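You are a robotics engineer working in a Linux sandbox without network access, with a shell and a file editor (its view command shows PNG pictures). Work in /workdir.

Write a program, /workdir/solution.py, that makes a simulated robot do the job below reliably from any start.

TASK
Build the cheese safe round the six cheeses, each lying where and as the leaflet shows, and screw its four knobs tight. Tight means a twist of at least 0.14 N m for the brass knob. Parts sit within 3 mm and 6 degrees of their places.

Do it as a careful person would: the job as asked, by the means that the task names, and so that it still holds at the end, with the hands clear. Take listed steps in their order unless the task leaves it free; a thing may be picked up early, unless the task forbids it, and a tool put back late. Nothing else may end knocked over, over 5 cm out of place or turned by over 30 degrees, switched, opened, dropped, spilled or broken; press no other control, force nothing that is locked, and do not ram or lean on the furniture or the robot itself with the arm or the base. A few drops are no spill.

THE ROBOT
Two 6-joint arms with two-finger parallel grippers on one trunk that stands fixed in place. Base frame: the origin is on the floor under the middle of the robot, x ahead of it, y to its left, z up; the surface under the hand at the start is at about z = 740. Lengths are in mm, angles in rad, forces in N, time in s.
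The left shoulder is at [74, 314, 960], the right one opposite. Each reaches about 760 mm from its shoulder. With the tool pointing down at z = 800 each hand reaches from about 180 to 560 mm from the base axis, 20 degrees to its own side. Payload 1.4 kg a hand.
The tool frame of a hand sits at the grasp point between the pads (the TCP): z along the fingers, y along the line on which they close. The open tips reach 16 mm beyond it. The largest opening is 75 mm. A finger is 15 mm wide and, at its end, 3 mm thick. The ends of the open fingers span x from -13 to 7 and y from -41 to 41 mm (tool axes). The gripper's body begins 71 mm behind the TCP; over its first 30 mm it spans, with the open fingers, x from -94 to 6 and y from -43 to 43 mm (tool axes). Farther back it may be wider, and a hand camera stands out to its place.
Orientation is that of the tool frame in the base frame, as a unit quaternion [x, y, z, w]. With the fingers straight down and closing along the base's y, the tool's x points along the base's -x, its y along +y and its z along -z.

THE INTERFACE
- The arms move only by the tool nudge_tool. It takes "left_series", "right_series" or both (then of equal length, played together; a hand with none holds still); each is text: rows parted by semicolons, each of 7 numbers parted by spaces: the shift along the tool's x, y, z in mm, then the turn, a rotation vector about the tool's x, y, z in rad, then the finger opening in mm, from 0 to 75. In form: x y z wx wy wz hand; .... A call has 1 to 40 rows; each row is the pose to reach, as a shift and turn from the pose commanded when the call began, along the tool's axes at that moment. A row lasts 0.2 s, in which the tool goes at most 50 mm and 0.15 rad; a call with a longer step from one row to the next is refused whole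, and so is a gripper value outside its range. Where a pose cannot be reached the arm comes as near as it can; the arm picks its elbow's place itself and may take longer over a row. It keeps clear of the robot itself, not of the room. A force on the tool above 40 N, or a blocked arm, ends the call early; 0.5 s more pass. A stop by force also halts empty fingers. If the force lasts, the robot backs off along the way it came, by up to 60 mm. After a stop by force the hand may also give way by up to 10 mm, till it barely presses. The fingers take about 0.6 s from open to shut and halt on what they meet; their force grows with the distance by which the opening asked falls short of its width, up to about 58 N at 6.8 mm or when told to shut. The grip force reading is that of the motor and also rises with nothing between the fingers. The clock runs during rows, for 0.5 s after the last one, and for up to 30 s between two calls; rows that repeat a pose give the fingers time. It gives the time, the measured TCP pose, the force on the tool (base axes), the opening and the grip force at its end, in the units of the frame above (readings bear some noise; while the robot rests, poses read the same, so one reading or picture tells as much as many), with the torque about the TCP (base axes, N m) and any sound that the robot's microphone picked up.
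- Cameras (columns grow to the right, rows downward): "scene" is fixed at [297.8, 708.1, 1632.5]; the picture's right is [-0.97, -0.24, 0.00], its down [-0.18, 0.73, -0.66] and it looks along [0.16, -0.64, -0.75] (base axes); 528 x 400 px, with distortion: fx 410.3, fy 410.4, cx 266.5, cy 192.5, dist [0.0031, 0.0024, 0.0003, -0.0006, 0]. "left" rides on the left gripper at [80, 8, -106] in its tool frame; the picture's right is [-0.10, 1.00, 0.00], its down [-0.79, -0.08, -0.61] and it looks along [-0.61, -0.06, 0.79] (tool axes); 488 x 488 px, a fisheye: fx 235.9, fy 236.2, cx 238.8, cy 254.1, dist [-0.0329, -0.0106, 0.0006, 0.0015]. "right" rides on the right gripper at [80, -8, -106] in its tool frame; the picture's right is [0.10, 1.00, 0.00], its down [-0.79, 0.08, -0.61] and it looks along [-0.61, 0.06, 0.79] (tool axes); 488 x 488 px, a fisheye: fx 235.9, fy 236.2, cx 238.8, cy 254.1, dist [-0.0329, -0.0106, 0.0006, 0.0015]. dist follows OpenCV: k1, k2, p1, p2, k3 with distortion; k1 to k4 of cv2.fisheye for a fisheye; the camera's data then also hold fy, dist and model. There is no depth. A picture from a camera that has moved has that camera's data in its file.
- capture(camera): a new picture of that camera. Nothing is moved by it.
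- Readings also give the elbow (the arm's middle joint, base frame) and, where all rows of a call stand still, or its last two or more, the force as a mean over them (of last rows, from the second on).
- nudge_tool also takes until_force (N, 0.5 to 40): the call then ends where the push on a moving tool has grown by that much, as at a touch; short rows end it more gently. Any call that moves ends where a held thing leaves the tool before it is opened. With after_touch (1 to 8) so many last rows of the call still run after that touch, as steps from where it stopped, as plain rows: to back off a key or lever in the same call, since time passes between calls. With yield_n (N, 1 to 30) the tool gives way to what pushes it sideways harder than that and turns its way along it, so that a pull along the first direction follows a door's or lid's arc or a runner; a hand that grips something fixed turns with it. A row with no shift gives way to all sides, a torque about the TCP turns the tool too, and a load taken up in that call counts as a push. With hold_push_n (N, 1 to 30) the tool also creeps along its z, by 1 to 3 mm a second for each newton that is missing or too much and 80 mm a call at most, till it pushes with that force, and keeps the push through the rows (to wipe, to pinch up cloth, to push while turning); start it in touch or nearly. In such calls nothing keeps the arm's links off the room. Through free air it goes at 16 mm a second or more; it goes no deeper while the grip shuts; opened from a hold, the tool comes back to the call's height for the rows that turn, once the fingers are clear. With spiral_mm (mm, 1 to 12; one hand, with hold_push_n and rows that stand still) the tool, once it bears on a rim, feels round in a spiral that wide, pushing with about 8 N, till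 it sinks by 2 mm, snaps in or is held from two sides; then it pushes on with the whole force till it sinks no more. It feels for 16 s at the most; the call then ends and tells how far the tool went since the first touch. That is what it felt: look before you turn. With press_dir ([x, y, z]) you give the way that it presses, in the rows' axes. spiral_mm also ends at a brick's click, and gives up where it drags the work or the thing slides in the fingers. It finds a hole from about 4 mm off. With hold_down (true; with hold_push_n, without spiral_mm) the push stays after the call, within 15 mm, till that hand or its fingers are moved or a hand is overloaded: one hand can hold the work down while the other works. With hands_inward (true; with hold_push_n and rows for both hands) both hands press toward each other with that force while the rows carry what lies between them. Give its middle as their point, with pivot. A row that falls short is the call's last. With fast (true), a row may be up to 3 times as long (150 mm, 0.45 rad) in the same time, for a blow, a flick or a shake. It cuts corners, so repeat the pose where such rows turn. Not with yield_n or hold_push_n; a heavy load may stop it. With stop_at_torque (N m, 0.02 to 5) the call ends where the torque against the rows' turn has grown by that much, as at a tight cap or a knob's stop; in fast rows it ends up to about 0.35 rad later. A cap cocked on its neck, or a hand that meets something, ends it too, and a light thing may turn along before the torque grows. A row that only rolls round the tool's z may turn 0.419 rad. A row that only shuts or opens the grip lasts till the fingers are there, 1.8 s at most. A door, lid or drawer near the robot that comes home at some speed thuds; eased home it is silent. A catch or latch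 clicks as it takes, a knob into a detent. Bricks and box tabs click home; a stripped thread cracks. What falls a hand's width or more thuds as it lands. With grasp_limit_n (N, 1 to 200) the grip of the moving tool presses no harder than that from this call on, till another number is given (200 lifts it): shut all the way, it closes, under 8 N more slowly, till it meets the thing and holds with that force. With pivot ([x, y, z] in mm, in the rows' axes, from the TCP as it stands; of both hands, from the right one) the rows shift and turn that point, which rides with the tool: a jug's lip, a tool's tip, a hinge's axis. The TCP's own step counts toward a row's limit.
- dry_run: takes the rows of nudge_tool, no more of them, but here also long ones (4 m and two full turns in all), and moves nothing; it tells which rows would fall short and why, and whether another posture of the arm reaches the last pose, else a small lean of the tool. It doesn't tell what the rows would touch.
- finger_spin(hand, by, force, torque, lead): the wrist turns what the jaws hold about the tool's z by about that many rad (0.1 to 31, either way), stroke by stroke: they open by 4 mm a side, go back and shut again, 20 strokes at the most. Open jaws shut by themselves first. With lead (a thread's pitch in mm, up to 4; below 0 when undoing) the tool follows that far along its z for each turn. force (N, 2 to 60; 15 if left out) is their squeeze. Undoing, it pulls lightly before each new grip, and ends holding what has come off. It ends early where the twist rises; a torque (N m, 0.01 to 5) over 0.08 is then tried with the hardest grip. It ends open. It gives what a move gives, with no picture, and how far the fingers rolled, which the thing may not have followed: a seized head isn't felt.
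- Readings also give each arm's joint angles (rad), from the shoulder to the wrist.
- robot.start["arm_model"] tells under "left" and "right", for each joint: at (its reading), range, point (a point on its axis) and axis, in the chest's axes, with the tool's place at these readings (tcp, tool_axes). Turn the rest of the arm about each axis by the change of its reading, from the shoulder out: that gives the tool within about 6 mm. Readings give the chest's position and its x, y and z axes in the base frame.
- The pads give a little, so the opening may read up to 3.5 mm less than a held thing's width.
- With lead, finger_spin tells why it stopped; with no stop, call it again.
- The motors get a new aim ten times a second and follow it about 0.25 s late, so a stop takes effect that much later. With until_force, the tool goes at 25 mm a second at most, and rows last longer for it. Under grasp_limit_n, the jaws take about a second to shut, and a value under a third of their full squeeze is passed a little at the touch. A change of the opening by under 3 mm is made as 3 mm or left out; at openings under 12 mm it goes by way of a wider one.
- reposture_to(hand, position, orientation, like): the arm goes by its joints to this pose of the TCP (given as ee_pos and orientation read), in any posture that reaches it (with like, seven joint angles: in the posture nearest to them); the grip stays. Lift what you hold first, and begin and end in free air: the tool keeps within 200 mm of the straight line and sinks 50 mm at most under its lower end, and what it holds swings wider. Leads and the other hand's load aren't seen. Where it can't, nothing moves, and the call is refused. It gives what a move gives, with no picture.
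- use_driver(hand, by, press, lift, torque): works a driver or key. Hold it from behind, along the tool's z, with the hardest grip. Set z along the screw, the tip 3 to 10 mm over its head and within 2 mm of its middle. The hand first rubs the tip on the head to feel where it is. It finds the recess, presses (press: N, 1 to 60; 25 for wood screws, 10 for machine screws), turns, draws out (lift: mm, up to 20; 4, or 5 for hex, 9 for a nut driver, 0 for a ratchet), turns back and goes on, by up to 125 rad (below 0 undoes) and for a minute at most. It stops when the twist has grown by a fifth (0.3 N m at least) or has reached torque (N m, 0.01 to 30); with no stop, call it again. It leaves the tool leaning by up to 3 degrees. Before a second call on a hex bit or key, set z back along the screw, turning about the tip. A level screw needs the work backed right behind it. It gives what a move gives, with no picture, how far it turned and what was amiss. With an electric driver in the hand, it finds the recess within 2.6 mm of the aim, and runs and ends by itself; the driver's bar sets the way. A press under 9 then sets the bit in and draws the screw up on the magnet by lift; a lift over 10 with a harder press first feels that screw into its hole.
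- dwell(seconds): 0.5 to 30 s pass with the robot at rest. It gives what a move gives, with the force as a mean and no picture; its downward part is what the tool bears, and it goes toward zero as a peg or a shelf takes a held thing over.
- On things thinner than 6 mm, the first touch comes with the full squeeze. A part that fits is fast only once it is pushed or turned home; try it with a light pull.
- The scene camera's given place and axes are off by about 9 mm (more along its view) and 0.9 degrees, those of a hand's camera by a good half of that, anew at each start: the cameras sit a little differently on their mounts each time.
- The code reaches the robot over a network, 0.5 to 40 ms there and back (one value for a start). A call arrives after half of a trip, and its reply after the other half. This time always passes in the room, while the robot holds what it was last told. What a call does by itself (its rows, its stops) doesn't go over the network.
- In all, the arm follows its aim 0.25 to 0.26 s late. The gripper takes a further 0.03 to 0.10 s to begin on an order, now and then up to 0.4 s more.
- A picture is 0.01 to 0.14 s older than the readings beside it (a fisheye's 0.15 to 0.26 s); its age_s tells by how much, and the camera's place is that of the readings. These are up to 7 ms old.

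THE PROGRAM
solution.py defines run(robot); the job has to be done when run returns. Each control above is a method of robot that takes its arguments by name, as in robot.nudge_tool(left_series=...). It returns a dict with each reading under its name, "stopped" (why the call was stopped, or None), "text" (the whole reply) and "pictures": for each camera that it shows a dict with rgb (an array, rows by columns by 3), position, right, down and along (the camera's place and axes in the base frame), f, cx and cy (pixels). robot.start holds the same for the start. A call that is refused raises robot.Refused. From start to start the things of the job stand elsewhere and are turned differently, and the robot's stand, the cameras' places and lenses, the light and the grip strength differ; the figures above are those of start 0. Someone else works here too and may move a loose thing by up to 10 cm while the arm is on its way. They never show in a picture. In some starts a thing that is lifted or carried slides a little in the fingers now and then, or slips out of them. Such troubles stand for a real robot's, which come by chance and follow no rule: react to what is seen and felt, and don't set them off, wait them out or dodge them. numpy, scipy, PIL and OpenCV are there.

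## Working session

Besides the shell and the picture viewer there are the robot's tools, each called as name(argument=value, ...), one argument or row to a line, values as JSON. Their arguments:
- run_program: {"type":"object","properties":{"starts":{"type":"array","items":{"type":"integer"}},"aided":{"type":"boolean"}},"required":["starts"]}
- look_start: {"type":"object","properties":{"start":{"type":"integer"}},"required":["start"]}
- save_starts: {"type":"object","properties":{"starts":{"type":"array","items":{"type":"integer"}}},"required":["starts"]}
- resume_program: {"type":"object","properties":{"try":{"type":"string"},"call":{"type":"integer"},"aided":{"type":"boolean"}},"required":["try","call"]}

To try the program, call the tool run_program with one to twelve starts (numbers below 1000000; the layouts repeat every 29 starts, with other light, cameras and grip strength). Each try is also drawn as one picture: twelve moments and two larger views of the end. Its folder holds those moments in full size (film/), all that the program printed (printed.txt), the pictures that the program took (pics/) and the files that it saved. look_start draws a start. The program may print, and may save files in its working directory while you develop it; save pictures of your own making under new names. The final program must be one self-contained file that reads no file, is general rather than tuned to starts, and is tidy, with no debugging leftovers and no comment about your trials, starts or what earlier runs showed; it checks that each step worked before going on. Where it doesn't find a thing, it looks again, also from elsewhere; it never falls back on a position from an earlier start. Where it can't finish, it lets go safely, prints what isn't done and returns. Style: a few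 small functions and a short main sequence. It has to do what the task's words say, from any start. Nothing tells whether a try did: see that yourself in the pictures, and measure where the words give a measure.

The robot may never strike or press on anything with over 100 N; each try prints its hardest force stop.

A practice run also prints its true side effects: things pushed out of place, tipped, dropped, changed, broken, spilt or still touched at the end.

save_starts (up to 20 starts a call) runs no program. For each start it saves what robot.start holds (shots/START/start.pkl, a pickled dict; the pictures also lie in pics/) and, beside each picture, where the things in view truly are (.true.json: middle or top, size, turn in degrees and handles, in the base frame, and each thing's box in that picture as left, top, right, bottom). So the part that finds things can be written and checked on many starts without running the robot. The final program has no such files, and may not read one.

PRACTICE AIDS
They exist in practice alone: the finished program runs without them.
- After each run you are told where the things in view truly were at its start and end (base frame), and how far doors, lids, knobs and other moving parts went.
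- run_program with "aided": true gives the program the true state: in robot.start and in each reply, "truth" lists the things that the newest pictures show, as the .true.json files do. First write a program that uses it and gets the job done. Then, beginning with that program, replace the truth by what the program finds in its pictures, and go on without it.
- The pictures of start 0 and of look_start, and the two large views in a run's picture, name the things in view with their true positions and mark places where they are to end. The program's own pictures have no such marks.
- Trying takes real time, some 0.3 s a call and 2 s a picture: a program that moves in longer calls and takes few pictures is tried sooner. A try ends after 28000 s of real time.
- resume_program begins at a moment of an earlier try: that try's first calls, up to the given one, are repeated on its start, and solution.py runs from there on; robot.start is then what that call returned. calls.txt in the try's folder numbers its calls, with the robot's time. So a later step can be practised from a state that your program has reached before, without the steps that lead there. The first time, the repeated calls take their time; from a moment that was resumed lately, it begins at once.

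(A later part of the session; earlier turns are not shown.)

```bash
cd /workdir && cat src/g_*.py
```

```text
# ---------------------------------------------------------------- the work place

VIEWS = (((420, 60, 1070), -9, 30, 0), ((400, 170, 1020), -50, 25, 10), ((340, 60, 990), 14, 8, -8),
         ((330, 330, 1010), 6, 10, 0), ((440, 380, 1010), -6, 32, 0), ((390, 430, 1000), -75, 15, 20))
SPOTS = [(x, y, TABLE) for x in (270, 480, 680) for y in (-100, 150, -350, 400)]
CHEESES = ("pyramid", "white", "yellow", "heart", "log", "square")
SMALL = CHEESES + ("knob",)
PANELS = ("short", "long")


class Job:
    """The arms, the things, and the room round them."""

    def __init__(self, robot):
        self.belief = Belief()
        self.arms = self.left, self.right = [Arm(robot, self.belief, hand) for hand in SIDE]
        kinds = ("base", "roof", "shelf", "post rack", "panel rack", *CHEESES) + ("knob", "post") * 4 + PANELS * 2
        self.things = self.belief.things = [Frame(self.belief, kind) for kind in kinds]
        self.base, self.roof, self.shelf, post_rack, self.rack = self.things[:5]
        for post, x in zip(self.all("post"), (-75, -25, 25, 75)):
            post.put(post_rack, flat(x, 0, POST_RACK_TOP), spread(0.5, 0.5, 0.5, 0.7, 0.7, 2))
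        for panel, y in zip(self.all("short") + self.all("long"), (-57, -19, 19, 57)):
            panel.put(self.rack, flat(0, y, 6), spread(3, 0.5, 0.5, 1, 0.2, 0.3))
        self.table = self.fixed = self.site = self.rack_home = None

    def all(self, *kinds):
        return [t for t in self.things if t.kind in kinds]

    def on_table(self):
        return [t for t in self.things if t.known and t.parent is None]

    def missing(self):
        return [t for t in self.things if not t.known]

    def map_room(self, table):
        """Notes where the table is, and keeps the hands off the leaflet, the wall and the robot's own body."""
        x, y = np.moveaxis(GRID, 2, 0)
        tall = (~table & (x > np.percentile(x[table], 35))) | (np.hypot(x - 65, np.abs(y) - 300) < 85)
        top = np.where(tall, 1100, np.where((x < 150) & (np.abs(y) < 450), 915, TABLE))
        self.table = self.belief.table = table
        self.fixed = np.int16(np.kron(top, np.ones((int(CELL),) * 2)))

    def terrain(self, *without):
        standing = [t for t in self.belief.bodies() if t in self.things and t.parent not in self.arms]
        return Terrain(self.fixed, [t for t in standing if t not in without])

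    def go(self, arm, T):
        arm.follow(route(arm, T, self.terrain()))

    def park(self, arm):
        if gap(arm.pose(), parking(arm))[0] > 30:
            self.go(arm, parking(arm))

    def make_way(self, arm):
        self.park(self.right if arm is self.left else self.left)

    def catch_up(self):
        """Sets the arms' models back to the present after work on older pictures."""
        for arm in self.arms:
            arm.read(arm.reply)


def parking(arm):
    return pose((300, 500 * arm.side, 1010), tool_frame(0.5 * arm.side, 0.2))


# ---------------------------------------------------------------- looking

def sweep(arm, T):
    """Goes to a pose high over the table."""
    arm.follow(np.linspace(ik(arm.side, arm.aim), arm.joints_for(T), 20))


def overview(arm):
    for (x, y, z), yaw, tilt, lean in VIEWS:
        sweep(arm, pose((x, y * arm.side - 40, z), tool_frame(yaw * arm.side * DEG, tilt * DEG, lean * arm.side * DEG)))
        yield arm.look()
    sweep(arm, parking(arm))


def survey(job):
    """Photographs the table with both hands, calibrates them on the base, and finds the things."""
    sweep(job.left, parking(job.left))
    right, left = list(overview(job.right)), list(overview(job.left))
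    for own in (right, left):
        best_fit(own[0].recall(), own[0].arm.parts, 12, 0.8)
        find([job.base], own[:1], sigma=lying(30, 8))
        note(np.array([best_fit(picture.recall(), picture.arm.parts + [job.base], 8) for picture in own]))
    note(np.array([best_fit(picture.recall(), [job.base], 8) for picture in right]))
    for kinds, least in ((("roof", "shelf"), 0.5), (("post rack",), 0.5), (("panel rack",), 0.5), (SMALL, 0.62), (SMALL, 0.55)):
        missing = [t for t in job.missing() if t.kind in kinds]
        if missing:
            find(missing, right + left, least)
    job.map_room(Overhead(right + left).table_top(job.on_table()))
    job.catch_up()
    note("MISSING", [t.kind for t in job.missing()])


def view(job, spot, count, far=217):
    """Moves the handier arm to look at a spot from several sides, and gives that arm at each."""
    tools = np.array([pose(spot, tool_frame(yaw * DEG, tilt * DEG)) @ pose((-24, 0, -far))
                      for yaw in range(0, 360, 20) for tilt in range(-15, 46, 15)])
    terrain, eyes = job.terrain(), tools[:, :3] @ (80, 0, -106, 1)
    slant = np.linalg.norm(unit(eyes - spot)[:, :2], axis=1)
    arm, cost = min(((arm, awkwardness(arm, tools, 75, 0, terrain) + 2 * np.abs(slant - 0.5) + 3 * bool(arm.held)) for arm in job.arms), key=lambda option: option[1].min())
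    job.make_way(arm)
    for _ in range(count):
        if np.isfinite(cost.min()):
            job.go(arm, tools[cost.argmin()])
            cost += 2 * np.exp(-np.sum((eyes - eyes[cost.argmin()]) ** 2, 1) / 150 ** 2)
            yield arm


def search(job):
    """Looks for the missing things: where they were last, and then all over the table."""
    last = [(*t.pose()[:2, 3], TABLE) for t in job.missing() if t.pose()[2, 3] > 0]
    for spot in last + SPOTS + last:
        if job.missing():
            note("SEARCH", [t.kind for t in job.missing()], np.array(spot))
            pictures = []
            for arm in view(job, spot, 2):
                pictures.append(arm.look())
                fit(pictures[-1], arm.parts + job.on_table())
            if pictures:
                find(job.missing(), pictures, 0.5, table=job.table)
                job.catch_up()
    if job.missing():
        raise Hopeless("the %s is nowhere to be seen" % job.missing()[0].kind)


def match_up(picture, thing, *others):
    """Fits things to a picture, allowing that the first has shifted; tells how well that one and its riders matched."""
    arm, belief, group = picture.arm, thing.belief, thing.with_riders()
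    loose = thing.parent if "rack" in str(getattr(thing.parent, "kind", "")) else thing
    sigma, jolts = lying(6, 4), np.random.default_rng(0).normal(size=(7, 6)) * np.c_[[0, 1, 1, 1, 2, 2, 2]]
    if thing is arm.held:
        sigma, jolts = spread(4, 0.3, 4, 0.5, 5, 0.5), np.outer([0, 1.5, -1.5, 3, -3, 5, -5], [0, 0, 0, 0, 1, 0])
    mean, cov, results = belief.mean, belief.cov, []
    for jolt in (None, *jolts):
        if not results or max(result[0] for result in results) < (0.68 if len(results) < 4 and not group[1:] else 0.52):
            belief.mean, belief.cov, start = mean, cov, 0 * mean
            if results:
                loose.loosen(sigma * np.maximum(1, np.abs(jolt)))
                belief.loosen(arm.slack, 2 * arm.SLACK * (thing is not arm.held))
                start[loose.index] = jolt * sigma
            scores = fit(picture, [thing, *others], 9 if results else 7, jolt=start)
            match = overall([scores[t] for t in group if t in scores])
            results.append((match - 0.08 * bool(results), belief.mean, belief.cov, len(results), scores))
    match, belief.mean, belief.cov, width, scores = max(results, key=lambda result: result[0])
    if match < 0.3:
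        belief.mean, belief.cov = mean, cov
    note("  see", arm.hand, "%.2f:" % match, *["%s %.2f/%d" % (t.kind, *v) for t, v in scores.items()], "WIDE%d %.2f" % (width, results[0][0]) if width else "")
    return match


def observe(arm, thing, *others):
    picture = arm.look()
    match = match_up(picture, thing, *others, *arm.parts)
    snap(picture, [thing, *others, *arm.parts])
    return match


# ---------------------------------------------------------------- choosing how to move a thing

Move = namedtuple("Move", "cost arm grasp goal")
TURNS = {"knob": 12, "white": 12, "yellow": 12, "square": 4, "pyramid": 4, "heart": 1, "post": 1}
LIFT = {"post": 24, "short": 21, "long": 21}
DROP = {"post": 30, "short": 120, "long": 120, "shelf": 50, "roof": 32, "knob": 22}
FORCE = {"post": 40, "short": 25, "long": 25, "shelf": 30, "roof": 45, "knob": 42}
GENTLE = 3.5
PADS = pose(10 * EZ, rot(-35 * DEG * EY))  # what a held thing turns about; z is the camera's line of sight
DETOUR = 9.0  # what it costs to set a thing down on the way and take it anew


def alike(kind, T):
    """All poses in which a thing looks the same as in this one."""
    n = TURNS.get(kind, 2)
    return np.array([T @ flat(0, 0, 0, 2 * np.pi * k / n) for k in range(n)])


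def taking(arm, kind, T, terrain=None):
    grasps = GRASPS[kind]
    return grasps.cost + awkwardness(arm, T[..., None, :, :] @ grasps.pick, grasps.width + 2 * FINGER_GAP, LIFT.get(kind, 10), terrain)


def leaving(arm, kind, goals, g=slice(None), terrain=None, rise=None):
    return awkwardness(arm, goals @ GRASPS[kind].held[g], GRASPS[kind].width[g] + 6, rise or DROP.get(kind, 35), terrain)


def plan_move(job, thing, goals, penalty=0.0, rise=None):
    """The easiest arm, grasp and goal by which to move a thing in one go."""
    terrain, best = job.terrain(thing), Move(np.inf, None, None, None)
    for arm in job.arms:
        take = taking(arm, thing.kind, thing.pose(), terrain)
        usable = np.flatnonzero(np.isfinite(take))
        before = take[usable] + np.reshape(penalty, (-1, 1)) + np.zeros((len(goals), 1))
        bound = before + leaving(arm, thing.kind, goals[:, None], usable, rise=rise)
        for chunk in np.array_split(np.argsort(bound, None), bound.size // 100 + 1):
            k, u = np.unravel_index(chunk, bound.shape) if bound.size else ([], [])
            if not len(k) or bound[k[0], u[0]] + 0.4 > best.cost or np.isinf(bound[k[0], u[0]]):
                break
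            cost = before[k, u] + leaving(arm, thing.kind, goals[k], usable[u], terrain, rise)
            if cost.min() < best.cost:
                best = Move(cost.min(), arm, usable[u[cost.argmin()]], goals[k[cost.argmin()]])
    return best


def distances(mask):
    """How far each cell of the grid lies inside a mask."""
    return cv2.distanceTransform(np.uint8(mask), cv2.DIST_L2, 3) * CELL


def least_distance(distance, thing, poses):
    """The least value of a map under a thing, for each pose."""
    cloud = np.vstack([thing.shape.cloud * (k, k, 0) for k in (1, 0.5)])
    return distance[cells(placed(cloud[np.unique(cloud // 12, axis=0, return_index=True)[1]], poses))].min(-1)


def stopovers(job, thing, goals, keep_free=False):
    """Free places on the table for a thing, and what it would cost to go on from each to one of its goals."""
    kind, spots = thing.kind, GRID[::7, ::7]
    room = np.minimum(distances(job.table) - 5, distances(~(covered([t for t in job.on_table() if t is not thing]) | keep_free)))
    yaws = [0] if TURNS.get(kind) == 12 else np.arange(0, 2 * np.pi / TURNS.get(kind, 2) - 0.1, np.pi / 6)
    stops = np.array([flat(x, y, TABLE + TENON * (kind == "post"), yaw)
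                      for x, y in spots[(room[cells(spots)] > 25) & (spots[..., 0] < 640)] for yaw in yaws])
    stops = stops[least_distance(room, thing, stops) > (15 if kind in SMALL else 25)]
    stops = stops[np.argsort(np.linalg.norm((2 * stops - thing.pose() - goals[0])[:, :2, 3], axis=1))[:480 * len(yaws)]]
    stops = np.random.default_rng(0).permutation(stops)[:160 * len(yaws)]
    if not len(stops):
        raise Trouble("there is no room on the table for the " + kind)
    terrain = job.terrain(thing)
    onward = np.min([(taking(arm, kind, stops) + np.min([leaving(arm, kind, goal, terrain=terrain) for goal in goals], 0)).min(1)
                     for arm in job.arms], 0)
    cost = np.minimum(onward, 50) + 60 / np.clip(least_distance(room, thing, stops), 20, 60)
    cost += np.linalg.norm(stops[:, :2, 3] - goals[0, :2, 3], axis=1) / 300
    stops = np.array([alike(kind, T) for T in stops])
    return stops.reshape(-1, 4, 4), np.repeat(cost, stops.shape[1])


# ---------------------------------------------------------------- taking and leaving

def hover(job, arm, thing, g):
    """Brings the open fingers over a thing, and takes a close look at it."""
    grasps, root = GRASPS[thing.kind], thing if thing.parent in (None, job.base) else thing.parent
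    arm.opening = grasps.width[g] + 2 * FINGER_GAP
    back = max(35, thing.shape.high[2] - grasps.pick[g, 2, 3] + 32)
    for _ in range(3):
        before = thing.pose()
        job.go(arm, retreat(arm, before @ grasps.pick[g], back))
        root.loosen(lying(2, 2))
        if thing.kind in PANELS:
            thing.loosen(spread(1.5, 0.3, 0, 2, 0, 0))
        if observe(arm, thing, *[t for t in root.with_riders() if t is not thing]) < 0.36:
            root.known, root.parent = False, None
            raise Trouble("the %s is not where it was" % thing.kind)
        note("  moved", brief(inv(before) @ thing.pose()))
        if gap(before, thing.pose())[0] < 9:
            break


def pick(job, move, thing):
    """Takes a thing up, and looks how it lies in the hand."""
    if move.arm is None:
        raise Trouble("the %s is out of reach" % thing.kind)
    arm, g, grasps = move.arm, move.grasp, GRASPS[thing.kind]
    note("PICK", thing.kind, move.cost, arm.hand, g, "tilt", np.arccos(-grasps.pick[g][2, 2]) / DEG, "w", grasps.width[g], brief(thing.pose())[:2], "->", brief(move.goal))
    job.make_way(arm)
    hover(job, arm, thing, g)
    before, racked = thing.pose(), thing.parent is job.rack
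    arm.line(before @ grasps.pick[g])
    arm.settle(before @ grasps.pick[g])
    off = inv(arm.pose()) @ before @ grasps.pick[g]
    note("  at grasp", brief(off), "lag", arm.lag())
    arm.grip(FORCE.get(thing.kind, GENTLE))
    note("  grip", arm.width, arm.reply[arm.hand + "_grip_force"], arm.lag())
    if not 0.6 * grasps.width[g] - 2 < arm.width < grasps.width[g] + 6:
        raise Trouble("the fingers missed the " + thing.kind)
    slip = twist(np.array([off[0, 3], 0, off[2, 3], 0, rotvec(off[:3, :3])[1], 0]))
    sigma = spread(1.2, 0.5, 0.25, 1, 1.5, 1) if thing.kind in SMALL else spread(1.5, 0.5, 1.5, 1, 2, 1)
    arm.held, low = thing.put(arm, slip @ inv(grasps.held[g]), sigma, PADS), arm.pose()
    arm.line(shifted(low, LIFT.get(thing.kind, 8) * EZ), 6)
    arm.line(retreat(arm, shifted(low, LIFT.get(thing.kind, 8) * EZ), 25))
    if racked and observe(arm, *job.rack.with_riders()) < 0.45:
        arm.line(low, 6)
        arm.held, arm.blocked = None, arm.blocked + [low]
        thing.put(job.rack, inv(job.rack.pose()) @ before, spread(3, 0.5, 0.5, 1, 0.2, 0.3))
        raise Trouble("the rack came up with the panel")
    observe(arm, thing)
    note("  in hand", job.belief.mean[thing.index] / spread(1, 1, 1, 1, 1, 1), "lag", arm.lag(), arm.width, arm.reply[arm.hand + "_grip_force"])
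    return arm


def holding(arm, goal, height=0.0):
    """The tool pose that holds the thing in the hand at some height over its goal."""
    return shifted(goal, height * EZ) @ inv(arm.held.local())


def check_hold(arm, support=None):
    """Looks at the held thing, which may have slid in the fingers, and at what it is to be set on."""
    arm.held.loosen(spread(0.4, 0.1, 0.1 if arm.held.kind in SMALL else 0.4, 0.1, 0.4, 0.1))
    picture, group = arm.look(), support.with_riders() if support else []
    match = match_up(picture, arm.held, *arm.parts)
    if group and sum(len(index) for index, _ in visible_edges(picture, group).values()) > 30:
        support.known = match_up(picture, *group) > 0.25
    snap(picture, [arm.held, *group, *arm.parts])
    if group and not support.known:
        raise Trouble("the %s is not where it was" % support.kind)
    return match


def release(arm, parent, local, sigma):
    """Lets go of a thing that has come to rest about at this pose, draws the hand back and looks at it."""
    thing, arm.held = arm.held, None
    thing.put(parent, local, sigma)
    arm.open(arm.width + 7)
    arm.line(retreat(arm, arm.pose(), max(35, thing.shape.high[2] - (arm.pose() - thing.pose())[2, 3] + 28)))
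    if observe(arm, thing, *[t for t in (parent.with_riders() if parent else []) if t is not thing]) < 0.3:
        thing.put(None, thing.pose(), sigma).known = False
        raise Trouble("the %s is not where it was set" % thing.kind)
    note("  left at", brief(inv(local) @ thing.local()))


def lay(job, arm, parent, local):
    """Sets the held thing down on the table (no parent) or on the base."""
    thing = arm.held

    def goal():
        return parent.pose() @ local if parent else local
    job.go(arm, holding(arm, goal(), DROP.get(thing.kind, 35) + 12 if parent else 30))
    check_hold(arm, parent)
    arm.line(holding(arm, goal(), 5), 8)
    if parent:
        arm.settle(holding(arm, goal(), 4))
        check_hold(arm, parent)
    arm.settle(holding(arm, goal(), 2.5), 0.5, 4)
    note("  over", brief(inv(goal()) @ thing.pose()))
    arm.nudge(-3.8 * EZ, step=2)
    T = inv(goal()) @ thing.pose()
    note("  down", brief(T), "lag", arm.lag())
    release(arm, parent, local @ flat(*T[:2, 3], 0, yaw_of(T)), lying(1.2, 2))


def set_aside(job, thing, goals, keep_free=False):
    """Moves a thing to a free spot on the table from which it can go on to one of its goals."""
    move = plan_move(job, thing, *stopovers(job, thing, goals, keep_free), rise=30)
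    lay(job, pick(job, move, thing), None, move.goal)


def put_down(job, arm):
    """Frees a hand by setting what it holds on the table."""
    stops, cost = stopovers(job, arm.held, arm.held.pose()[None])
    near = np.argsort(cost + awkwardness(arm, stops @ inv(arm.held.local()), 0, 30))[:400]
    cost = cost[near] + awkwardness(arm, stops[near] @ inv(arm.held.local()), arm.width + 7, 30, job.terrain())
    if np.isinf(cost.min()):
        raise Trouble("there is no place to set down the " + arm.held.kind)
    lay(job, arm, None, stops[near[cost.argmin()]])


def draw_back(job, arm):
    """Takes a hand up into free air, and notes whether it still holds its thing."""
    if arm.held:
        arm.grip(FORCE.get(arm.held.kind, GENTLE))
    if arm.held and arm.width < 4:
        arm.held.put(None, arm.held.pose(), lying(1, 1)).known, arm.held = False, None
    if not arm.held and arm.opening == 0:
        arm.open(arm.width + 8)
    terrain, cloud = job.terrain(), hand_cloud(arm.width)
    if arm.held:
        cloud = np.vstack([cloud, apply(arm.held.local(), arm.held.shape.cloud)])
    tools = np.array([shifted(arm.pose(), h * EZ) if arm.held else above(arm.pose(), h) for h in range(0, 141, 10)])
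    clear = (terrain.clearance(placed(cloud, tools), 8) > 2) | (arm.reach(tools) < 0.03)
    if clear.argmax():
        arm.line(tools[clear.argmax()], 6)


def persist(job, step, *args):
    """Carries out a step; after a trouble, frees the hands, finds what is lost and tries anew."""
    for attempt in range(6):
        try:
            for arm in job.arms if attempt else ():
                draw_back(job, arm)
            search(job)
            for arm in job.arms:
                if arm.held:
                    put_down(job, arm)
            return step(job, *args)
        except (Trouble, job.left.robot.Refused) as trouble:
            print("Trouble:", trouble)
            note("TROUBLE", trouble)
    raise Hopeless("a step failed time and again")
```

```bash
cd /workdir && sed -n 1,290p src/h_*.py
```

```text
# ---------------------------------------------------------------- bringing the base and the panels within reach

PLACES = {  # in the base's frame, in the leaflet's order
    "pyramid": [flat(0, 0, BASE_TOP)], "white": [flat(-52, 0, BASE_TOP)], "yellow": [flat(52, 0, BASE_TOP)],
    "shelf": [flat(0, 0, BASE_TOP)], "heart": [flat(-52, 0, BASE_TOP + SHELF_TOP)],
    "log": [flat(0, 0, BASE_TOP + SHELF_TOP)], "square": [flat(52, 0, BASE_TOP + SHELF_TOP)],
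    "post": [flat(*corner, BASE_TOP, k * np.pi / 2) for k, corner in enumerate(CORNERS)],
    "short": [flat(x, 0, BASE_TOP, np.pi / 2) for x in (-100, 100)], "long": [flat(0, y, BASE_TOP) for y in (-75, 75)],
    "roof": [flat(0, 0, BASE_TOP + POST_HEIGHT)],
    "knob": [flat(*corner, BASE_TOP + POST_HEIGHT + ROOF_THICK) for corner in CORNERS]}


def least_sum(cost):
    """For costs by thing and place, the least total and the thing that it gives to each place."""
    orders = np.array(list(itertools.permutations(range(len(cost)))))
    totals = cost[orders, np.arange(len(cost))].sum(1)
    return totals.min(0), orders[totals.argmin(0)]


def building_cost(job, kind, sites):
    """For each site of the base, what it would cost to bring the things of a kind to their places."""
    cost = np.full((len(PLACES[kind]),) * 2 + (len(sites),), 60.0)
    for arm in job.arms:
        take = np.array([taking(arm, kind, thing.pose()) for thing in job.all(kind)])
        leave = np.array([np.min([leaving(arm, kind, (sites @ T)[:, None]) for T in alike(kind, place)[:4]], 0) for place in PLACES[kind]])
        cost = np.minimum(cost, (np.minimum(take, DETOUR + 2 * GRASPS[kind].cost)[:, None, None] + leave).min(-1))
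    return least_sum(cost)[0]


def room_for(job, *movers):
    """How far each cell of the grid lies from the things on the table that stay where they are."""
    return distances(~covered([t for t in job.on_table() if t not in movers]))


def in_the_way(room, thing, goals):
    """Whether a thing would come too near to another as it slides to each goal."""
    ways = np.array([[between(thing.pose(), goal, t) for t in np.linspace(0.15, 1, 7)] for goal in goals])
    return least_distance(room, thing, ways).min(1) < np.clip(least_distance(room, thing, thing.pose()) - 3, 2, 9)


def choose_site(job, gain):
    """Where on the table the safe is easiest to build; the base's present pose, unless another is clearly better."""
    base, start, room = job.base, job.base.pose(), room_for(job, job.base, *job.all(*SMALL))
    sites = np.array([flat(x, y, TABLE, turn * DEG) for x in range(330, 560, 14) for y in range(-220, 130, 18)
                      for turn in np.arange(-90, 91, 15) + 15 * round(yaw_of(start) / DEG / 15)])
    sites = sites[(least_distance(distances(job.table), base, sites) > 5) & (least_distance(room, base, sites) > 15)]
    sites = np.array([start, *sites])
    cost = 100.0 * in_the_way(room, base, sites) + 60 / np.maximum(least_distance(room, base, sites), 1)
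    cost[1:] += [gain + np.dot(gap(start, site), (0.01, 3)) for site in sites[1:]]
    short = shifted(sites, 8 * EX * (np.arange(len(sites)) > 0)[:, None])  # a pull may end a little short
    cost += sum(np.maximum(building_cost(job, kind, sites), building_cost(job, kind, short)) for kind in PANELS)
    cost += building_cost(job, "post", sites)
    for place in PLACES["knob"]:
        cost += np.min([600 / np.maximum(stroke_angles(arm, sites @ place).max(-1), 10) for arm in job.arms], 0)
    note("site", brief(start), cost[0], "->", brief(sites[cost.argmin()]), cost.min(), len(sites))
    return sites[cost.argmin()]


def pinch_wall(job, arm, thing, g):
    """Sinks one finger into a socket or slot, and pinches the wall beside it."""
    grasps = GRASPS[thing.kind]
    hover(job, arm, thing, g)
    arm.line(shifted(thing.pose() @ grasps.pick[g], 15 * EZ))
    observe(arm, *thing.with_riders())
    arm.settle(shifted(thing.pose() @ grasps.pick[g], 12 * EZ), 0.5, 4)
    arm.nudge(-14.5 * EZ, step=3)
    note("  in socket", *arm.miss(thing.pose() @ grasps.pick[g]), arm.lag())
    if arm.miss(thing.pose() @ grasps.pick[g])[0][2] < -4:
        raise Trouble("a finger missed its hole in the " + thing.kind)
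    for force in (6, 18, 60 if thing is job.base else 25):
        arm.grip(force)
    note("  grip", arm.width, arm.lag())
    if abs(arm.width - grasps.width[g]) > 4:
        raise Trouble("the fingers missed the wall of the " + thing.kind)


def haul(holds, start, goal, drag):
    """Moves the hands on a thing in stages; they make up for how far the pull bends them, and bear down a little."""
    ways = {arm: unit(((goal - start) @ hold)[:3, 3] * (1, 1, 0)) for arm, hold in holds.items()}
    pulls = dict.fromkeys(holds, drag)
    for part in (*np.linspace(0, 1, int(max(gap(start, goal) / np.r_[35, 0.12])) + 2)[1:], 1, 1):
        tools = {arm: between(start, goal, part) @ hold for arm, hold in holds.items()}
        aims = {arm: arm.aim_for(T, pulls[arm] * ways[arm] - 5 * EZ) for arm, T in tools.items()}
        play({arm: [between(arm.aim, aim, t) for t in eased(6)] for arm, aim in aims.items()})
        pulls = {arm: np.clip(pulls[arm] + 0.25 * arm.miss(T)[0] @ ways[arm], 0, 3 * drag) for arm, T in tools.items()}
        note("  hauled", part, *[(round(pulls[arm], 1), *arm.miss(between(start, goal, part) @ hold), arm.reply[arm.hand + "_wrist_force"], arm.width) for arm, hold in holds.items()])
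    play({arm: [between(arm.aim, arm.aim_for(pose(arm.pose()[:3, 3], (goal @ hold)[:3, :3])), t) for t in eased(4)]
          for arm, hold in holds.items()})


def slide(job, thing, walls, goal):
    """Slides a thing over the table, as far toward a goal as the hands keep their pinch on its walls."""
    for arm, g in walls.items():
        pinch_wall(job, arm, thing, g)
    holds, sigma = {arm: inv(thing.pose()) @ arm.pose() for arm in walls}, lying(4, 2)
    try:
        haul(holds, thing.pose(), goal, 6.0 if thing is job.base else 1.5)
    except Trouble as trouble:
        print("The %s stopped short: %s" % (thing.kind, trouble))
        sigma = lying(10, 5)
    poses = [arm.pose() @ inv(holds[arm]) for arm in [arm for arm in holds if arm.width > 8] or holds]
    T = between(poses[0], poses[-1], 0.5)
    thing.put(None, flat(*T[:2, 3], TABLE, yaw_of(T)), sigma)
    for arm, g in walls.items():
        arm.open(GRASPS[thing.kind].width[g] + 6)
    for arm in walls:
        arm.line(retreat(arm, shifted(arm.pose(), 10 * EZ), 40))
    thing.known = min([observe(arm, *thing.with_riders()) for arm in walls]) > 0.4
    note("  slid to", brief(thing.pose()), brief(goal), brief(T))


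def plan_pull(job, site):
    """A wall for each hand, and the pose up to which they can pull the base toward its site."""
    grasps, terrain = GRASPS["base"], job.terrain(job.base, *job.all(*SMALL))
    way = np.array([between(job.base.pose(), site, t) for t in np.linspace(0, 1, 6)])
    tools = way[:, None] @ grasps.pick
    left, right = (np.maximum.accumulate(awkwardness(arm, tools, 22, 12, terrain) + grasps.cost) for arm in job.arms)
    for k in range(len(way) - 1, 0, -1):
        cost = left[k][:, None] + right[k]
        for pair in zip(*np.unravel_index(np.argsort(cost, None)[:np.isfinite(cost).sum()], cost.shape)):
            balls = [np.array([arm_balls(arm, arm.joints_for(tools[n, g])) for n in (0, k)]) for arm, g in zip(job.arms, pair)]
            if np.linalg.norm(balls[0][:, None] - balls[1][:, :, None], axis=3).min() > 125:
                note("PULL", k, pair, cost[pair])
                return dict(zip(job.arms, pair)), way[k]
    return plan_tow(job, site, terrain)


def plan_tow(job, site, terrain):
    """A short pull by one hand, which can only draw the base toward the socket that it holds."""
    grasps, start = GRASPS["base"], job.base.pose()
    goals = np.array([start @ pose(45 * unit(apply(tool, 12 * EZ) * (1, 1, 0))) for tool in grasps.pick])
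    cost = np.array([sum(awkwardness(arm, T @ grasps.pick, 22, 12, terrain) for T in (start, goals)) for arm in job.arms])
    cost += grasps.cost + np.linalg.norm((goals - site)[:, :2, 3], axis=1) / 5
    cost[:, in_the_way(room_for(job, job.base, *job.all(*SMALL)), job.base, goals)] = np.inf
    k, g = np.unravel_index(cost.argmin(), cost.shape)
    if np.isinf(cost[k, g]):
        raise Trouble("the base is out of reach")
    note("PULL tow", k, g, cost[k, g])
    return {job.arms[k]: g}, goals[g]


def lanes(job, thing, walls, goals):
    """What a sliding thing and the hands on it sweep, with a margin; and the part of that which they draw near to."""
    way = np.array([between(A, B, t) for A, B in zip([thing.pose(), *goals], goals) for t in np.linspace(0, 1, 10)])
    swept = np.any([covered([thing], T) for T in way], 0)
    hands = placed(hand_cloud(22), way[:10, None] @ GRASPS[thing.kind].pick[list(walls.values())]).reshape(-1, 3)
    swept[cells(hands[hands[:, 2] < TABLE + 52])] = True
    near = distances(~swept)
    return near < 24, near < np.minimum(15, distances(~covered([thing])) - 3)


def goals_of(job, kind):
    return np.concatenate([alike(kind, job.site @ place) for place in PLACES[kind]])


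def can_take(job, thing, *without):
    terrain = job.terrain(thing, *without)
    return any(np.isfinite(taking(arm, thing.kind, thing.pose(), terrain)).any() for arm in job.arms)


def make_room(job, thing):
    """Sets neighbours of a thing aside, if they leave the hands no way to it."""
    def far(other):
        return other.shape.distance(apply(inv(other.pose()), thing.pose()[None, :3, 3]))[0]
    near = sorted((t for t in job.all(*PLACES) if t is not thing and t.parent is not job.base), key=far)[:5]
    for blockers in itertools.chain(*(itertools.combinations(near, n) for n in range(5))):
        if can_take(job, thing, *blockers):
            for other in sorted(blockers, key=lambda t: t.pose()[0, 3]):
                if other.parent is job.rack:
                    turn_rack(job, other)
                set_aside(job, other, goals_of(job, other.kind), np.linalg.norm(GRID - thing.pose()[:2, 3], axis=2) < 200)
            return


def clear_away(job, thing, lane, way):
    if thing.parent is None and (covered([thing]) & way).any():
        make_room(job, thing)
        set_aside(job, thing, goals_of(job, thing.kind), lane)


def clear_and_slide(job, thing, small, walls, *goals):
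    """Clears the small things from the way through all the goals, and slides a thing to the first."""
    for other in sorted(small, key=lambda t: t.pose()[0, 3]):
        persist(job, clear_away, other, *lanes(job, thing, walls, goals))
    checkpoint(job, "cleared")
    for arm in job.arms:
        job.park(arm)
    slide(job, thing, walls, goals[0])


def pull_base(job, gain):
    """Pulls the base toward where the arms reach all round it; tells whether it was there already."""
    job.site = choose_site(job, gain)
    if gap(job.site, job.base.pose())[0] == 0:
        return True
    clear_and_slide(job, job.base, job.all(*SMALL), *plan_pull(job, job.site), job.site)
    return False


def rack_places(job, wanted, room):
    """Poses for the rack, its present one first, and how ill each suits its panels and the table's tidiness."""
    rack, start = job.rack, job.rack.pose()
    shifts = np.vstack([(0, 0), *(disc(far, n=12) for far in (16, 34, 56, 80))])
    poses = np.array([start] + [shifted(job.rack_home @ flat(0, 0, 0, turn * DEG), (x, y, 0))
                                for x, y in shifts for turn in range(-60, 61, 10)])
    astray = np.array([max(gap(job.rack_home, T) / np.r_[42, 25 * DEG]) for T in poses])
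    cost = 4.0 * (astray > 1) if wanted else 50 * (astray > 1) + 3 * astray
    cost[1:] += [3 + np.dot(gap(start, T), (0.02, 2)) for T in poses[1:]] + 100 * in_the_way(room, rack, poses[1:])
    for panel in job.all(*PANELS):
        if panel.parent is rack:
            cost += np.minimum(taking(job.left, panel.kind, poses @ panel.local()).min(1), 50 if panel is wanted else 5)
    return poses, cost


def turn_rack(job, wanted=None):
    """Slides the rack if a panel is hard to take, or, with none wanted, back near its first place; tells if it did."""
    if wanted and taking(job.left, wanted.kind, wanted.pose()).min() < 4:
        return False
    rack, small = job.rack, [t for t in job.all(*SMALL) if t.parent is None and can_take(job, t)]
    poses, cost = rack_places(job, wanted, room_for(job, rack, *small))
    panels, around = job.terrain(rack, *small), job.terrain(*rack.with_riders(), *small)
    entries, best = [taking(arm, rack.kind, poses[0], panels) for arm in job.arms], Move(cost[0], None, None, None)
    for k in np.argsort(cost):
        way = np.array([between(poses[0], poses[k], t) for t in (0.25, 0.5, 0.75, 1)])
        for arm, entry in zip(job.arms, entries):
            usable = np.flatnonzero(cost[k] + 0.3 * entry < best.cost)
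            if len(usable):
                total = cost[k] + 0.3 * (entry[usable] + leaving(arm, rack.kind, way[:, None], usable, around, 15).max(0))
                best = min(best, Move(total.min(), arm, usable[total.argmin()], poses[k]), key=lambda move: move.cost)
    note("RACK", cost[0], best.cost, *([brief(inv(job.rack_home) @ best.goal)[[0, 1, 5]].round(), best.arm.hand[0], round(GRASPS[rack.kind].pick[best.grasp, 0, 3]), round(np.arcsin(GRASPS[rack.kind].pick[best.grasp, 2, 1]) / DEG)] if best.arm else []))
    if best.arm:
        clear_and_slide(job, rack, small, {best.arm: best.grasp}, best.goal)
    return bool(best.arm)


# ---------------------------------------------------------------- building

DEPTH = {"post": TENON, "short": POST_HEIGHT, "long": POST_HEIGHT, "roof": STUD, "knob": STUD - ROOF_THICK}
PLAY = {"post": spread(0.8, 0.8, 0.3, 0.6, 0.6, 2), "short": spread(1, 0.6, 0.3, 0.5, 0.2, 0.5),
        "long": spread(1, 0.6, 0.3, 0.5, 0.2, 0.4), "roof": lying(1, 0.5), "knob": spread(1, 1, 1, 1, 1, 0)}
THREAD = 6.0  # how high a knob sits on its stud before it is turned
PROBES = [(0, 0), (0, 0)] + [r * np.array([np.cos(a), np.sin(a)]) for r, n in ((1.3, 6), (2.6, 10))
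                             for a in np.arange(n) * 2 * np.pi / n]


def guides_of(job, kind, local):
    """The posts along which a part slides to its place."""
    reach = {"post": 0, "knob": 20, "roof": 150}.get(kind, 110)
    return [p for p in job.all("post") if p.parent is job.base and np.linalg.norm((p.local() - local)[:2, 3]) < reach]


def mouth(job, local, guides):
    """A place on the base, shifted and turned as the tops of the guiding posts lean."""
    if not guides:
        return job.base.pose() @ local
    tops = np.array([apply(post.local(), POST_HEIGHT * EZ)[:2] for post in guides])
    there, here = tops @ (1, 1j), (np.sign(tops) * CORNERS[2]) @ (1, 1j)
    turn = np.angle(np.sum((there - there.mean()) * np.conj(here - here.mean())))
    shift = there.mean() - here.mean() * np.exp(1j * turn)
    return job.base.pose() @ flat(shift.real, shift.imag, 0, turn) @ local


def waiting_place(job, arm, goal):
    """A place over a goal from which the camera sees it, and where the held part can't meet the shelf or a stud."""
    kind, tool = arm.held.kind, holding(arm, goal)
    asides = {"post": [8 * unit((goal - job.base.pose())[:3, 3] * (1, 1, 0))], "knob": [0 * EZ],
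              "roof": [far * unit(tool[:3, 0] * (1, 1, 0)) for far in (80, 40, 0)]}.get(kind, [18 * goal[:3, 1], -18 * goal[:3, 1]])
    places = np.array([shifted(goal, aside + (DEPTH[kind] + 16) * EZ) for aside in asides])
    return places[np.minimum(arm.reach(places @ inv(arm.held.local())), 0.06 if kind == "roof" else 1).argmax()]


def feel_stud(job, knob, top):
    """Learns from a knob's resting on its stud how far from the camera it is held, which pictures tell poorly."""
    knob.loosen(spread(0.3, 0, 1.5, 0, 0, 0))
    foot = knob.pose()[:3, 3]
    job.belief.learn(np.r_[EZ, np.cross(foot, EZ)] @ (knob.jacobian() - job.base.jacobian()), top - foot[2], 0.25)


def enter(job, arm, local):
    """Feels the held part into the mouth of its socket, grooves or holes, with a look at each try."""
    thing, depth, guides = arm.held, DEPTH[arm.held.kind], guides_of(job, arm.held.kind, local)
    job.go(arm, holding(arm, waiting_place(job, arm, mouth(job, local, guides))))
    for post in guides:
        post.loosen(0.5 * PLAY["post"])
    check_hold(arm, job.base)
    note("  over", brief(inv(mouth(job, local, guides)) @ thing.pose()))
    if thing is job.roof or thing.kind in PANELS:
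        arm.line(holding(arm, mouth(job, local, guides), depth + 14))
```

```bash
cd /workdir && sed -n 290,520p src/h_*.py; cat src/x_log.py src/x2.py src/x3.py; cat go.sh build.sh rep.sh show.sh
```

```text
        arm.line(holding(arm, mouth(job, local, guides), depth + 14))
    arm.nudge(*arm.miss(holding(arm, mouth(job, local, guides), depth + 4)), step=8)
    check_hold(arm, job.base)
    for x, y in PROBES:
        arm.settle(holding(arm, shifted(mouth(job, local, guides), (x, y, 0)), depth + 2.5), 0.5)
        note("  try", x, y, brief(inv(mouth(job, local, guides)) @ thing.pose()))
        arm.nudge(-8.5 * EZ, step=2)
        lag = arm.lag()
        check_hold(arm, job.base)
        note("   ->", brief(inv(mouth(job, local, guides)) @ thing.pose()), lag)
        if (thing.pose() - job.base.pose() @ local)[2, 3] < depth - 3.8:
            return
        if thing.kind == "knob" and lag[2] < -4.5:
            feel_stud(job, thing, (job.base.pose() @ local)[2, 3] + depth)
        arm.nudge(8.5 * EZ)
    raise Trouble("the %s won't go in" % thing.kind)


def plug(job, arm, local):
    """Puts the held part into its place and lowers it till it bears."""
    thing, rest = arm.held, THREAD * (arm.held.kind == "knob")
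    enter(job, arm, local)
    goal = shifted(job.base.pose() @ local, rest * EZ)
    for n in range(13):
        height = (thing.pose() - goal)[2, 3]
        if height > 10 and arm.lag()[2] > -5:
            arm.line(holding(arm, goal, max(height - (12 if n == 0 else 35), 4)), 7)
            if n == 0 and thing.kind in PANELS and (check_hold(arm, job.base) < 0.45 or gap(thing.pose(), goal)[1] > 3 * DEG):
                raise Trouble("a corner of the panel has missed its groove")
        elif height > -1.5 and arm.lag()[2] > (-2.5 if height < 2 else -7):
            arm.nudge(-2.5 * EZ)
    check_hold(arm, job.base)
    note("  home", brief(inv(goal) @ thing.pose()), arm.lag())
    if (thing.pose() - goal)[2, 3] > 3:
        raise Trouble("the %s sticks on its way down" % thing.kind)
    release(arm, job.base, shifted(local, rest * EZ), PLAY[thing.kind])


def sits(job, thing, place, slack=0.0):
    """Whether a thing is in a place; what is plugged in is held there by its fit."""
    if not thing.known or thing.parent is not job.base:
        return False
    shift, turn = min((gap(thing.local(), T) for T in alike(thing.kind, place)), key=lambda miss: miss[1])
    return shift < 12 if thing.kind in DEPTH else shift < 2 + slack and (turn < (3.5 + slack) * DEG or TURNS.get(thing.kind) == 12)


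def left_to_do(job, kind, slack=0.0):
    """The things of a kind that are not in a place, and the places that are not filled."""
    return ([t for t in job.all(kind) if not any(sits(job, t, T, slack) for T in PLACES[kind])],
            [T for T in PLACES[kind] if not any(sits(job, t, T, slack) for t in job.all(kind))])


def next_move(job, kind):
    """Pairs the things of a kind with their places, and tells which to move first, where to and how."""
    things, places = left_to_do(job, kind)
    moves = [[plan_move(job, thing, alike(kind, job.base.pose() @ T)) for T in places] for thing in things]
    order = least_sum(np.minimum([[move.cost for move in row] for row in moves], DETOUR + 3))[1]

    def urgency(option):
        thing, place, move = option
        near, far = (np.linalg.norm(T[:2, 3] - (60, 300)) for T in (thing.pose(), job.base.pose() @ place))
        return (near if kind in PANELS else 1000 * (move.cost > DETOUR + 3) - far) - 2000 * (thing.parent is None)
    return min(((things[i], places[j], moves[i][j]) for j, i in enumerate(order)), key=urgency)


def install(job, kind):
    """Brings one more thing of a kind to its place; by way of the table, if no grasp suits both ends."""
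    thing, place, move = next_move(job, kind)
    if (thing.parent is job.rack and turn_rack(job, thing)) or move.arm is None:
        make_room(job, thing)
        move = plan_move(job, thing, alike(kind, job.base.pose() @ place))
    for detours in range(2):
        if move.cost > (DETOUR + 3 if thing.parent is not job.base and not detours else 40):
            set_aside(job, thing, alike(kind, job.base.pose() @ place))
            move = plan_move(job, thing, alike(kind, job.base.pose() @ place))
    local = min(alike(kind, place), key=lambda T: gap(job.base.pose() @ T, move.goal)[1]) if move.arm else None
    arm = pick(job, move, thing)
    for attempt in range(2):
        try:
            return plug(job, arm, local) if kind in DEPTH else lay(job, arm, job.base, local)
        except Trouble as trouble:
            note("trouble", trouble)
            draw_back(job, arm)
            if attempt or not arm.held or not job.base.known:
                raise


def inspect(job, kinds):
    """Measures from two sides where the things of these kinds lie."""
    things = job.all(*kinds)
    for thing in things:
        thing.loosen(lying(0.6, 1))
    for arm in view(job, apply(job.base.pose(), PLACES[kinds[0]][0][2, 3] * EZ), 2, 150):
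        picture = arm.look()
        match_up(picture, *[t for t in job.base.with_riders() if t not in things], *arm.parts)
        for thing in things:
            match_up(picture, thing)
        snap(picture, job.base.with_riders())
    note("  inspected", *[(t.kind, brief(t.local())[[0, 1, 5]]) for t in job.all(*kinds)])


def place_all(job, kinds):
    """Brings all things of these kinds to their places, and sets right what has come to lie askew."""
    def undone():
        return [kind for kind in kinds if left_to_do(job, kind, slack)[0]]
    for slack in [0] * len(job.all(*kinds)) + [0, 0.2, 0.4, 0.6, 0.8, 0.8, 0.8, 1]:
        if not undone() and kinds[0] in CHEESES:
            persist(job, inspect, kinds)
        if not undone():
            return
        if slack < 1:
            persist(job, install, undone()[0])
    raise Hopeless("the %s won't sit in its place" % undone()[0])


# ---------------------------------------------------------------- the knobs

STROKES = np.array([[pinch((0, 0, 13), yaw, tilt) for yaw in range(360, -360, -10)] for tilt in range(-20, 41, 10)])
TIGHT = 0.19  # N m, with a margin over the 0.14 asked for


def can_turn(arm, tools):
    return np.minimum(arm.reach(tools), arm.reach(above(tools, 30)) + 0.05) > 0.1


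def stroke_angles(arm, places):
    """For each tilt of the hand, the longest stroke round a knob in degrees, less a little for the tilt."""
    free, run, longest = can_turn(arm, places[..., None, None, :, :] @ STROKES), 0, 0
    for k in range(free.shape[-1]):
        run = (run + 10) * free[..., k]
        longest = np.maximum(longest, run)
    return np.minimum(longest - 10, 220) - np.abs(np.arange(-20, 41, 10))


def plan_stroke(job, place):
    """The arm and the run of tool poses that turn a knob farthest in one stroke."""
    arm = max(job.arms, key=lambda arm: stroke_angles(arm, place).max())
    tools = place @ STROKES[stroke_angles(arm, place).argmax()]
    stops = np.flatnonzero(np.r_[True, ~can_turn(arm, tools), True])
    k = np.diff(stops).argmax()
    if stops[k + 1] - stops[k] < 6:
        raise Trouble("a knob is out of reach")
    return arm, tools[stops[k]:stops[k + 1] - 1]


def wrench(arm, path):
    """Turns the knob on slowly with a full grip, and tells the twist that it bears."""
    arm.grip(55)
    play({arm: [fk(arm.side, q) for q in np.linspace(path[0], path[1], 4)]})
    twists = []
    for k in (1, 2, 3):
        arm.follow(path[k:k + 2], 0.5)
        twists.append(arm.reply[arm.hand + "_moment"][2])
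    return twists


def screw(job, knob):
    """Screws a knob down stroke by stroke till it is tight; the pads slip before the thread could strip."""
    seat = min(PLACES["knob"], key=lambda T: gap(T, knob.local())[0])
    arm, tools = plan_stroke(job, flat(*knob.pose()[:2, 3], (job.base.pose() @ seat)[2, 3]))
    note("SCREW", arm.hand, len(tools) * 10 - 10, np.arccos(-tools[0][2, 2]) / DEG)
    job.make_way(arm)
    arm.opening, before = 33.0, knob.pose()
    for T in (tools[-1], tools[0]):
        job.go(arm, retreat(arm, T, 30))
        observe(arm, knob, *[t for t in job.base.with_riders() if t is not knob])
    path = np.array([arm.joints_for(T) for T in shifted(tools, (knob.pose() - before)[:3, 3] * (1, 1, 0))])
    arm.glide(fk(arm.side, path[0]))
    for stroke in range(int(3600 / (10 * len(path) - 10)) + 2):
        arm.grip(FORCE["knob"])
        if abs(arm.width - 21) > 3:
            raise Trouble("the fingers missed a knob")
        snug = arm.follow(path, 2, stop_at_torque=0.15)
        k = np.linalg.norm(path - arm.q, axis=1).argmin()
        note("  stroke", stroke, k, snug, arm.width, arm.reply[arm.hand + "_moment"][2], arm.lag())
        arm.open(33)
        arm.follow(np.vstack([ik(arm.side, arm.aim), path[k::-1]]), 2)
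        if snug:
            twists = wrench(arm, path)
            note("  twists", twists, "after turns", (stroke * (len(path) - 1) + k) / 36)
            arm.open(33)
            arm.follow(path[4::-1], 2)
            if np.median(twists) > TIGHT:
                knob.put(job.base, flat(*knob.local()[:2, 3], seat[2, 3]), spread(1, 1, 3, 1, 1, 0))
                arm.line(retreat(arm, arm.pose(), 35))
                observe(arm, knob, job.roof)
                note("  knob at", brief(inv(seat) @ knob.local()))
                return
    raise Trouble("a knob doesn't come tight")


# ---------------------------------------------------------------- the job

def bring_base(job):
    job.rack_home = persist(job, lambda job: job.rack.pose())
    for gain in (4, 8, 8, 12, 20):
        if persist(job, pull_base, gain):
            return


def build(job):
    for kinds in (CHEESES[:3], ["shelf"], CHEESES[3:], ["post"], ["short"], ["long"], ["roof"], ["knob"]):
        place_all(job, kinds)
        if "long" in kinds and persist(job, turn_rack):
            persist(job, turn_rack)
        checkpoint(job, kinds[-1])
    for knob in job.all("knob"):
        persist(job, screw, knob)


def stand_clear(job):
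    """Sets down what the hands hold and parks them."""
    for arm in job.arms:
        try:
            draw_back(job, arm)
            if arm.held:
                put_down(job, arm)
            job.park(arm)
        except Trouble as trouble:
            print("The %s hand could not be parked: %s" % (arm.hand, trouble))


def run(robot):
    job = Job(robot)
    survey(job)
    try:
        bring_base(job)
        build(job)
    except Hopeless as trouble:
        print("Not done:", trouble)
    stand_clear(job)


import pickle, time, os, io, json
class Spy:
    def __init__(s, robot, n=0): s.r, s.start, s.Refused, s.log, s.n = robot, robot.start, robot.Refused, [robot.start], n
    def __getattr__(s, name):
        def call(**kw):
            s.n += 1
            r = getattr(s.r, name)(**kw); k = dict(r, call=name, args=kw, n=s.n)
            k.pop("pictures", None)
            if "t" in r: Spy.t = r["t"]
            if r.get("stopped") or "out of reach" in r.get("text", ""): note("!!", r.get("stopped"), [l for l in r["text"].split("\n") if "reach" in l])
            s.log.append(k); s.last = r; return r
        return call
Spy.t, Spy.robot = 0, None
T0 = time.time()
np.set_printoptions(precision=2, suppress=True, linewidth=200)
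def note(*a):
    with open("notes.txt", "a") as f:
        f.write("[%4d %5.0f] " % (Spy.robot.n, Spy.t) + " ".join(str(round(float(x), 2) if isinstance(x, (float, np.floating)) else x) for x in a) + "\n")
Picture.__getstate__ = lambda s: {k: v for k, v in s.__dict__.items() if k != "rgb"}
Picture.__setstate__ = lambda s, d: s.__dict__.update(d, rgb=cv2.GaussianBlur(d["raw"].astype(np.float32), (0, 0), 0.6))
class Dump(pickle.Pickler):
    def persistent_id(s, o):
        if isinstance(o, Spy): return "robot"
        if isinstance(o, dict) and "left_ee_pos" in o and "pictures" in o: return "start"
        if isinstance(o, Shape): return "shape:" + next(k for k, v in SHAPES.items() if v is o)
        if isinstance(o, type) and globals().get(o.__name__) is o and o.__module__ == Spy.__module__: return "class:" + o.__name__
class Load(pickle.Unpickler):
    def persistent_load(s, k):
        return Spy.robot if k == "robot" else getattr(Spy.robot, "start", None) if k == "start" else SHAPES[k[6:]] if k.startswith("shape:") else globals()[k[6:]]
def checkpoint(job, name):
    import gzip
    with gzip.open("ck_%s.pkl" % name, "wb", 1) as f: Dump(f).dump((Spy.robot.n, job))
    note("CHECKPOINT", name)
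def restore(path):
    import gzip
    n, job = Load(gzip.open(path, "rb")).load()
    if Spy.robot: Spy.robot.n = n
    job.map_room(job.table)
    for arm in job.arms:
        if not hasattr(arm, "trim"):
            b = job.belief; arm.trim = b.add((1.5, 1.5, 1.5)); i = np.arange(len(b.mean)); f = arm.foot.index.start
            i[f:f + 3], i[arm.trim] = i[arm.trim].copy(), i[f:f + 3].copy(); b.mean, b.cov = b.mean[i], b.cov[np.ix_(i, i)]
    return job
def snap(picture, bodies):
    os.makedirs("snaps", exist_ok=True)
    rows = []
    for b, (i, s) in visible_edges(picture, bodies, True).items():
        uv, nrm, J = edge_geometry(picture, b, i); o, w = search_edges(picture, uv, nrm, s, np.full(len(i), .7))
        rows.append((b.kind, uv.astype(np.float32), w.astype(np.float16)))
    pickle.dump((cv2.imencode(".jpg", picture.raw[..., ::-1], [1, 95])[1], rows), open("snaps/%04d.pkl" % Spy.robot.n, "wb"))
def brief(T):
    return np.append(T[:3, 3], rotvec(T[:3, :3]) / DEG).round(1)
def run(robot):
    conf = json.load(open("/workdir/tmp/conf.json"))
    Spy.robot = robot = Spy(robot)
    try:
        job = restore(conf["load"]) if conf.get("load") else None
        experiment(robot, job)
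    except Exception:
        import traceback; note(traceback.format_exc())
    finally:
        pickle.dump(robot.log[1:], open("log.pkl", "wb")); note("real time", time.time() - T0, "cpu", time.process_time(), "MB", __import__("resource").getrusage(0).ru_maxrss // 1024)
def print(*a): note("PRINT", *a) if not str(a[0]).startswith("Trouble") else 0
def experiment(robot, job):
    stage = json.load(open("/workdir/tmp/conf.json")).get("load", "ck_none.pkl").split("ck_")[-1][:-4]
    if job is None:
        job = Job(robot); survey(job); checkpoint(job, "survey")
    for arm in job.arms:
        arm.robot = robot; arm.__dict__.setdefault("blocked", []); arm.reply = robot.start if stage != "none" else arm.reply
    job.__dict__.setdefault("rack", job.things[4])
    job.site = job.base.pose(); job.__dict__.setdefault("rack_home", job.rack.pose())
    try:
        if stage in ("none", "survey", "cleared"):
            bring_base(job); checkpoint(job, "based")
        build(job)
        note("ALL DONE")
    except Hopeless as trouble:
        note("NOT DONE", trouble); checkpoint(job, "failed")
    stand_clear(job)
    for t in job.things:
        if t.parent is job.base: note("final", t.kind, brief(t.local()))
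def experiment(robot, job):
    job = Job(robot); survey(job); checkpoint(job, "survey")
    job.site = job.base.pose(); job.rack_home = job.rack.pose()
    for thing in job.all("short") + job.all("long"):
        turn_rack(job, thing) and turn_rack(job, thing)
        set_aside(job, thing, goals_of(job, thing.kind), np.linalg.norm(GRID - job.rack.pose()[:2, 3], axis=2) < 220)
    turn_rack(job) and turn_rack(job)
    stand_clear(job)
#!/bin/bash
# usage: go.sh experiment [run checkpoint [start]]
cd /workdir; ./build.sh $1 >/dev/null
if [ -n "$2" ]; then d=$(ls -d runs/$(printf %03d $2)_start${4:-*}); echo "{\"load\": \"/workdir/$d/ck_$3.pkl\"}" > tmp/conf.json; echo $d $(grep "CHECKPOINT $3\$" $d/notes.txt); else echo '{}' > tmp/conf.json; fi
#!/bin/bash
# usage: build.sh [experiment file]
cd /workdir
if [ -n "$1" ]; then cat src/[a-h]_*.py src/x_log.py src/$1.py > solution.py; else cat src/[a-h]_*.py > solution.py; fi
python -c "import ast;ast.parse(open('solution.py').read())"; wc -l solution.py
#!/bin/bash
# usage: rep.sh run  -> short report of each start
for d in /workdir/runs/$(printf %03d $1)_start${2:-*}; do echo "== $(basename $d): picks $(grep -c PICK $d/notes.txt) pecks $(grep -c '  try' $d/notes.txt) $(grep 'real time' $d/notes.txt | cut -c1-60)"; grep -E "TROUBLE|trouble|!!|DONE|MISSING \[.+\]|Traceback|Error|SEARCH|PRINT" $d/notes.txt | cut -c1-${W:-150} | head -${N:-14}; done
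#!/bin/bash
# show.sh run start from to
awk -v a=$3 -v b=$4 '{n=substr($0,2,4)+0} n>=a && n<=b' /workdir/runs/$(printf %03d $1)_start$2/notes.txt | grep -vE "offers|aim anew|hauled" | sed 's/finger. [0-9./]* //g' | cut -c1-${W:-150}
```

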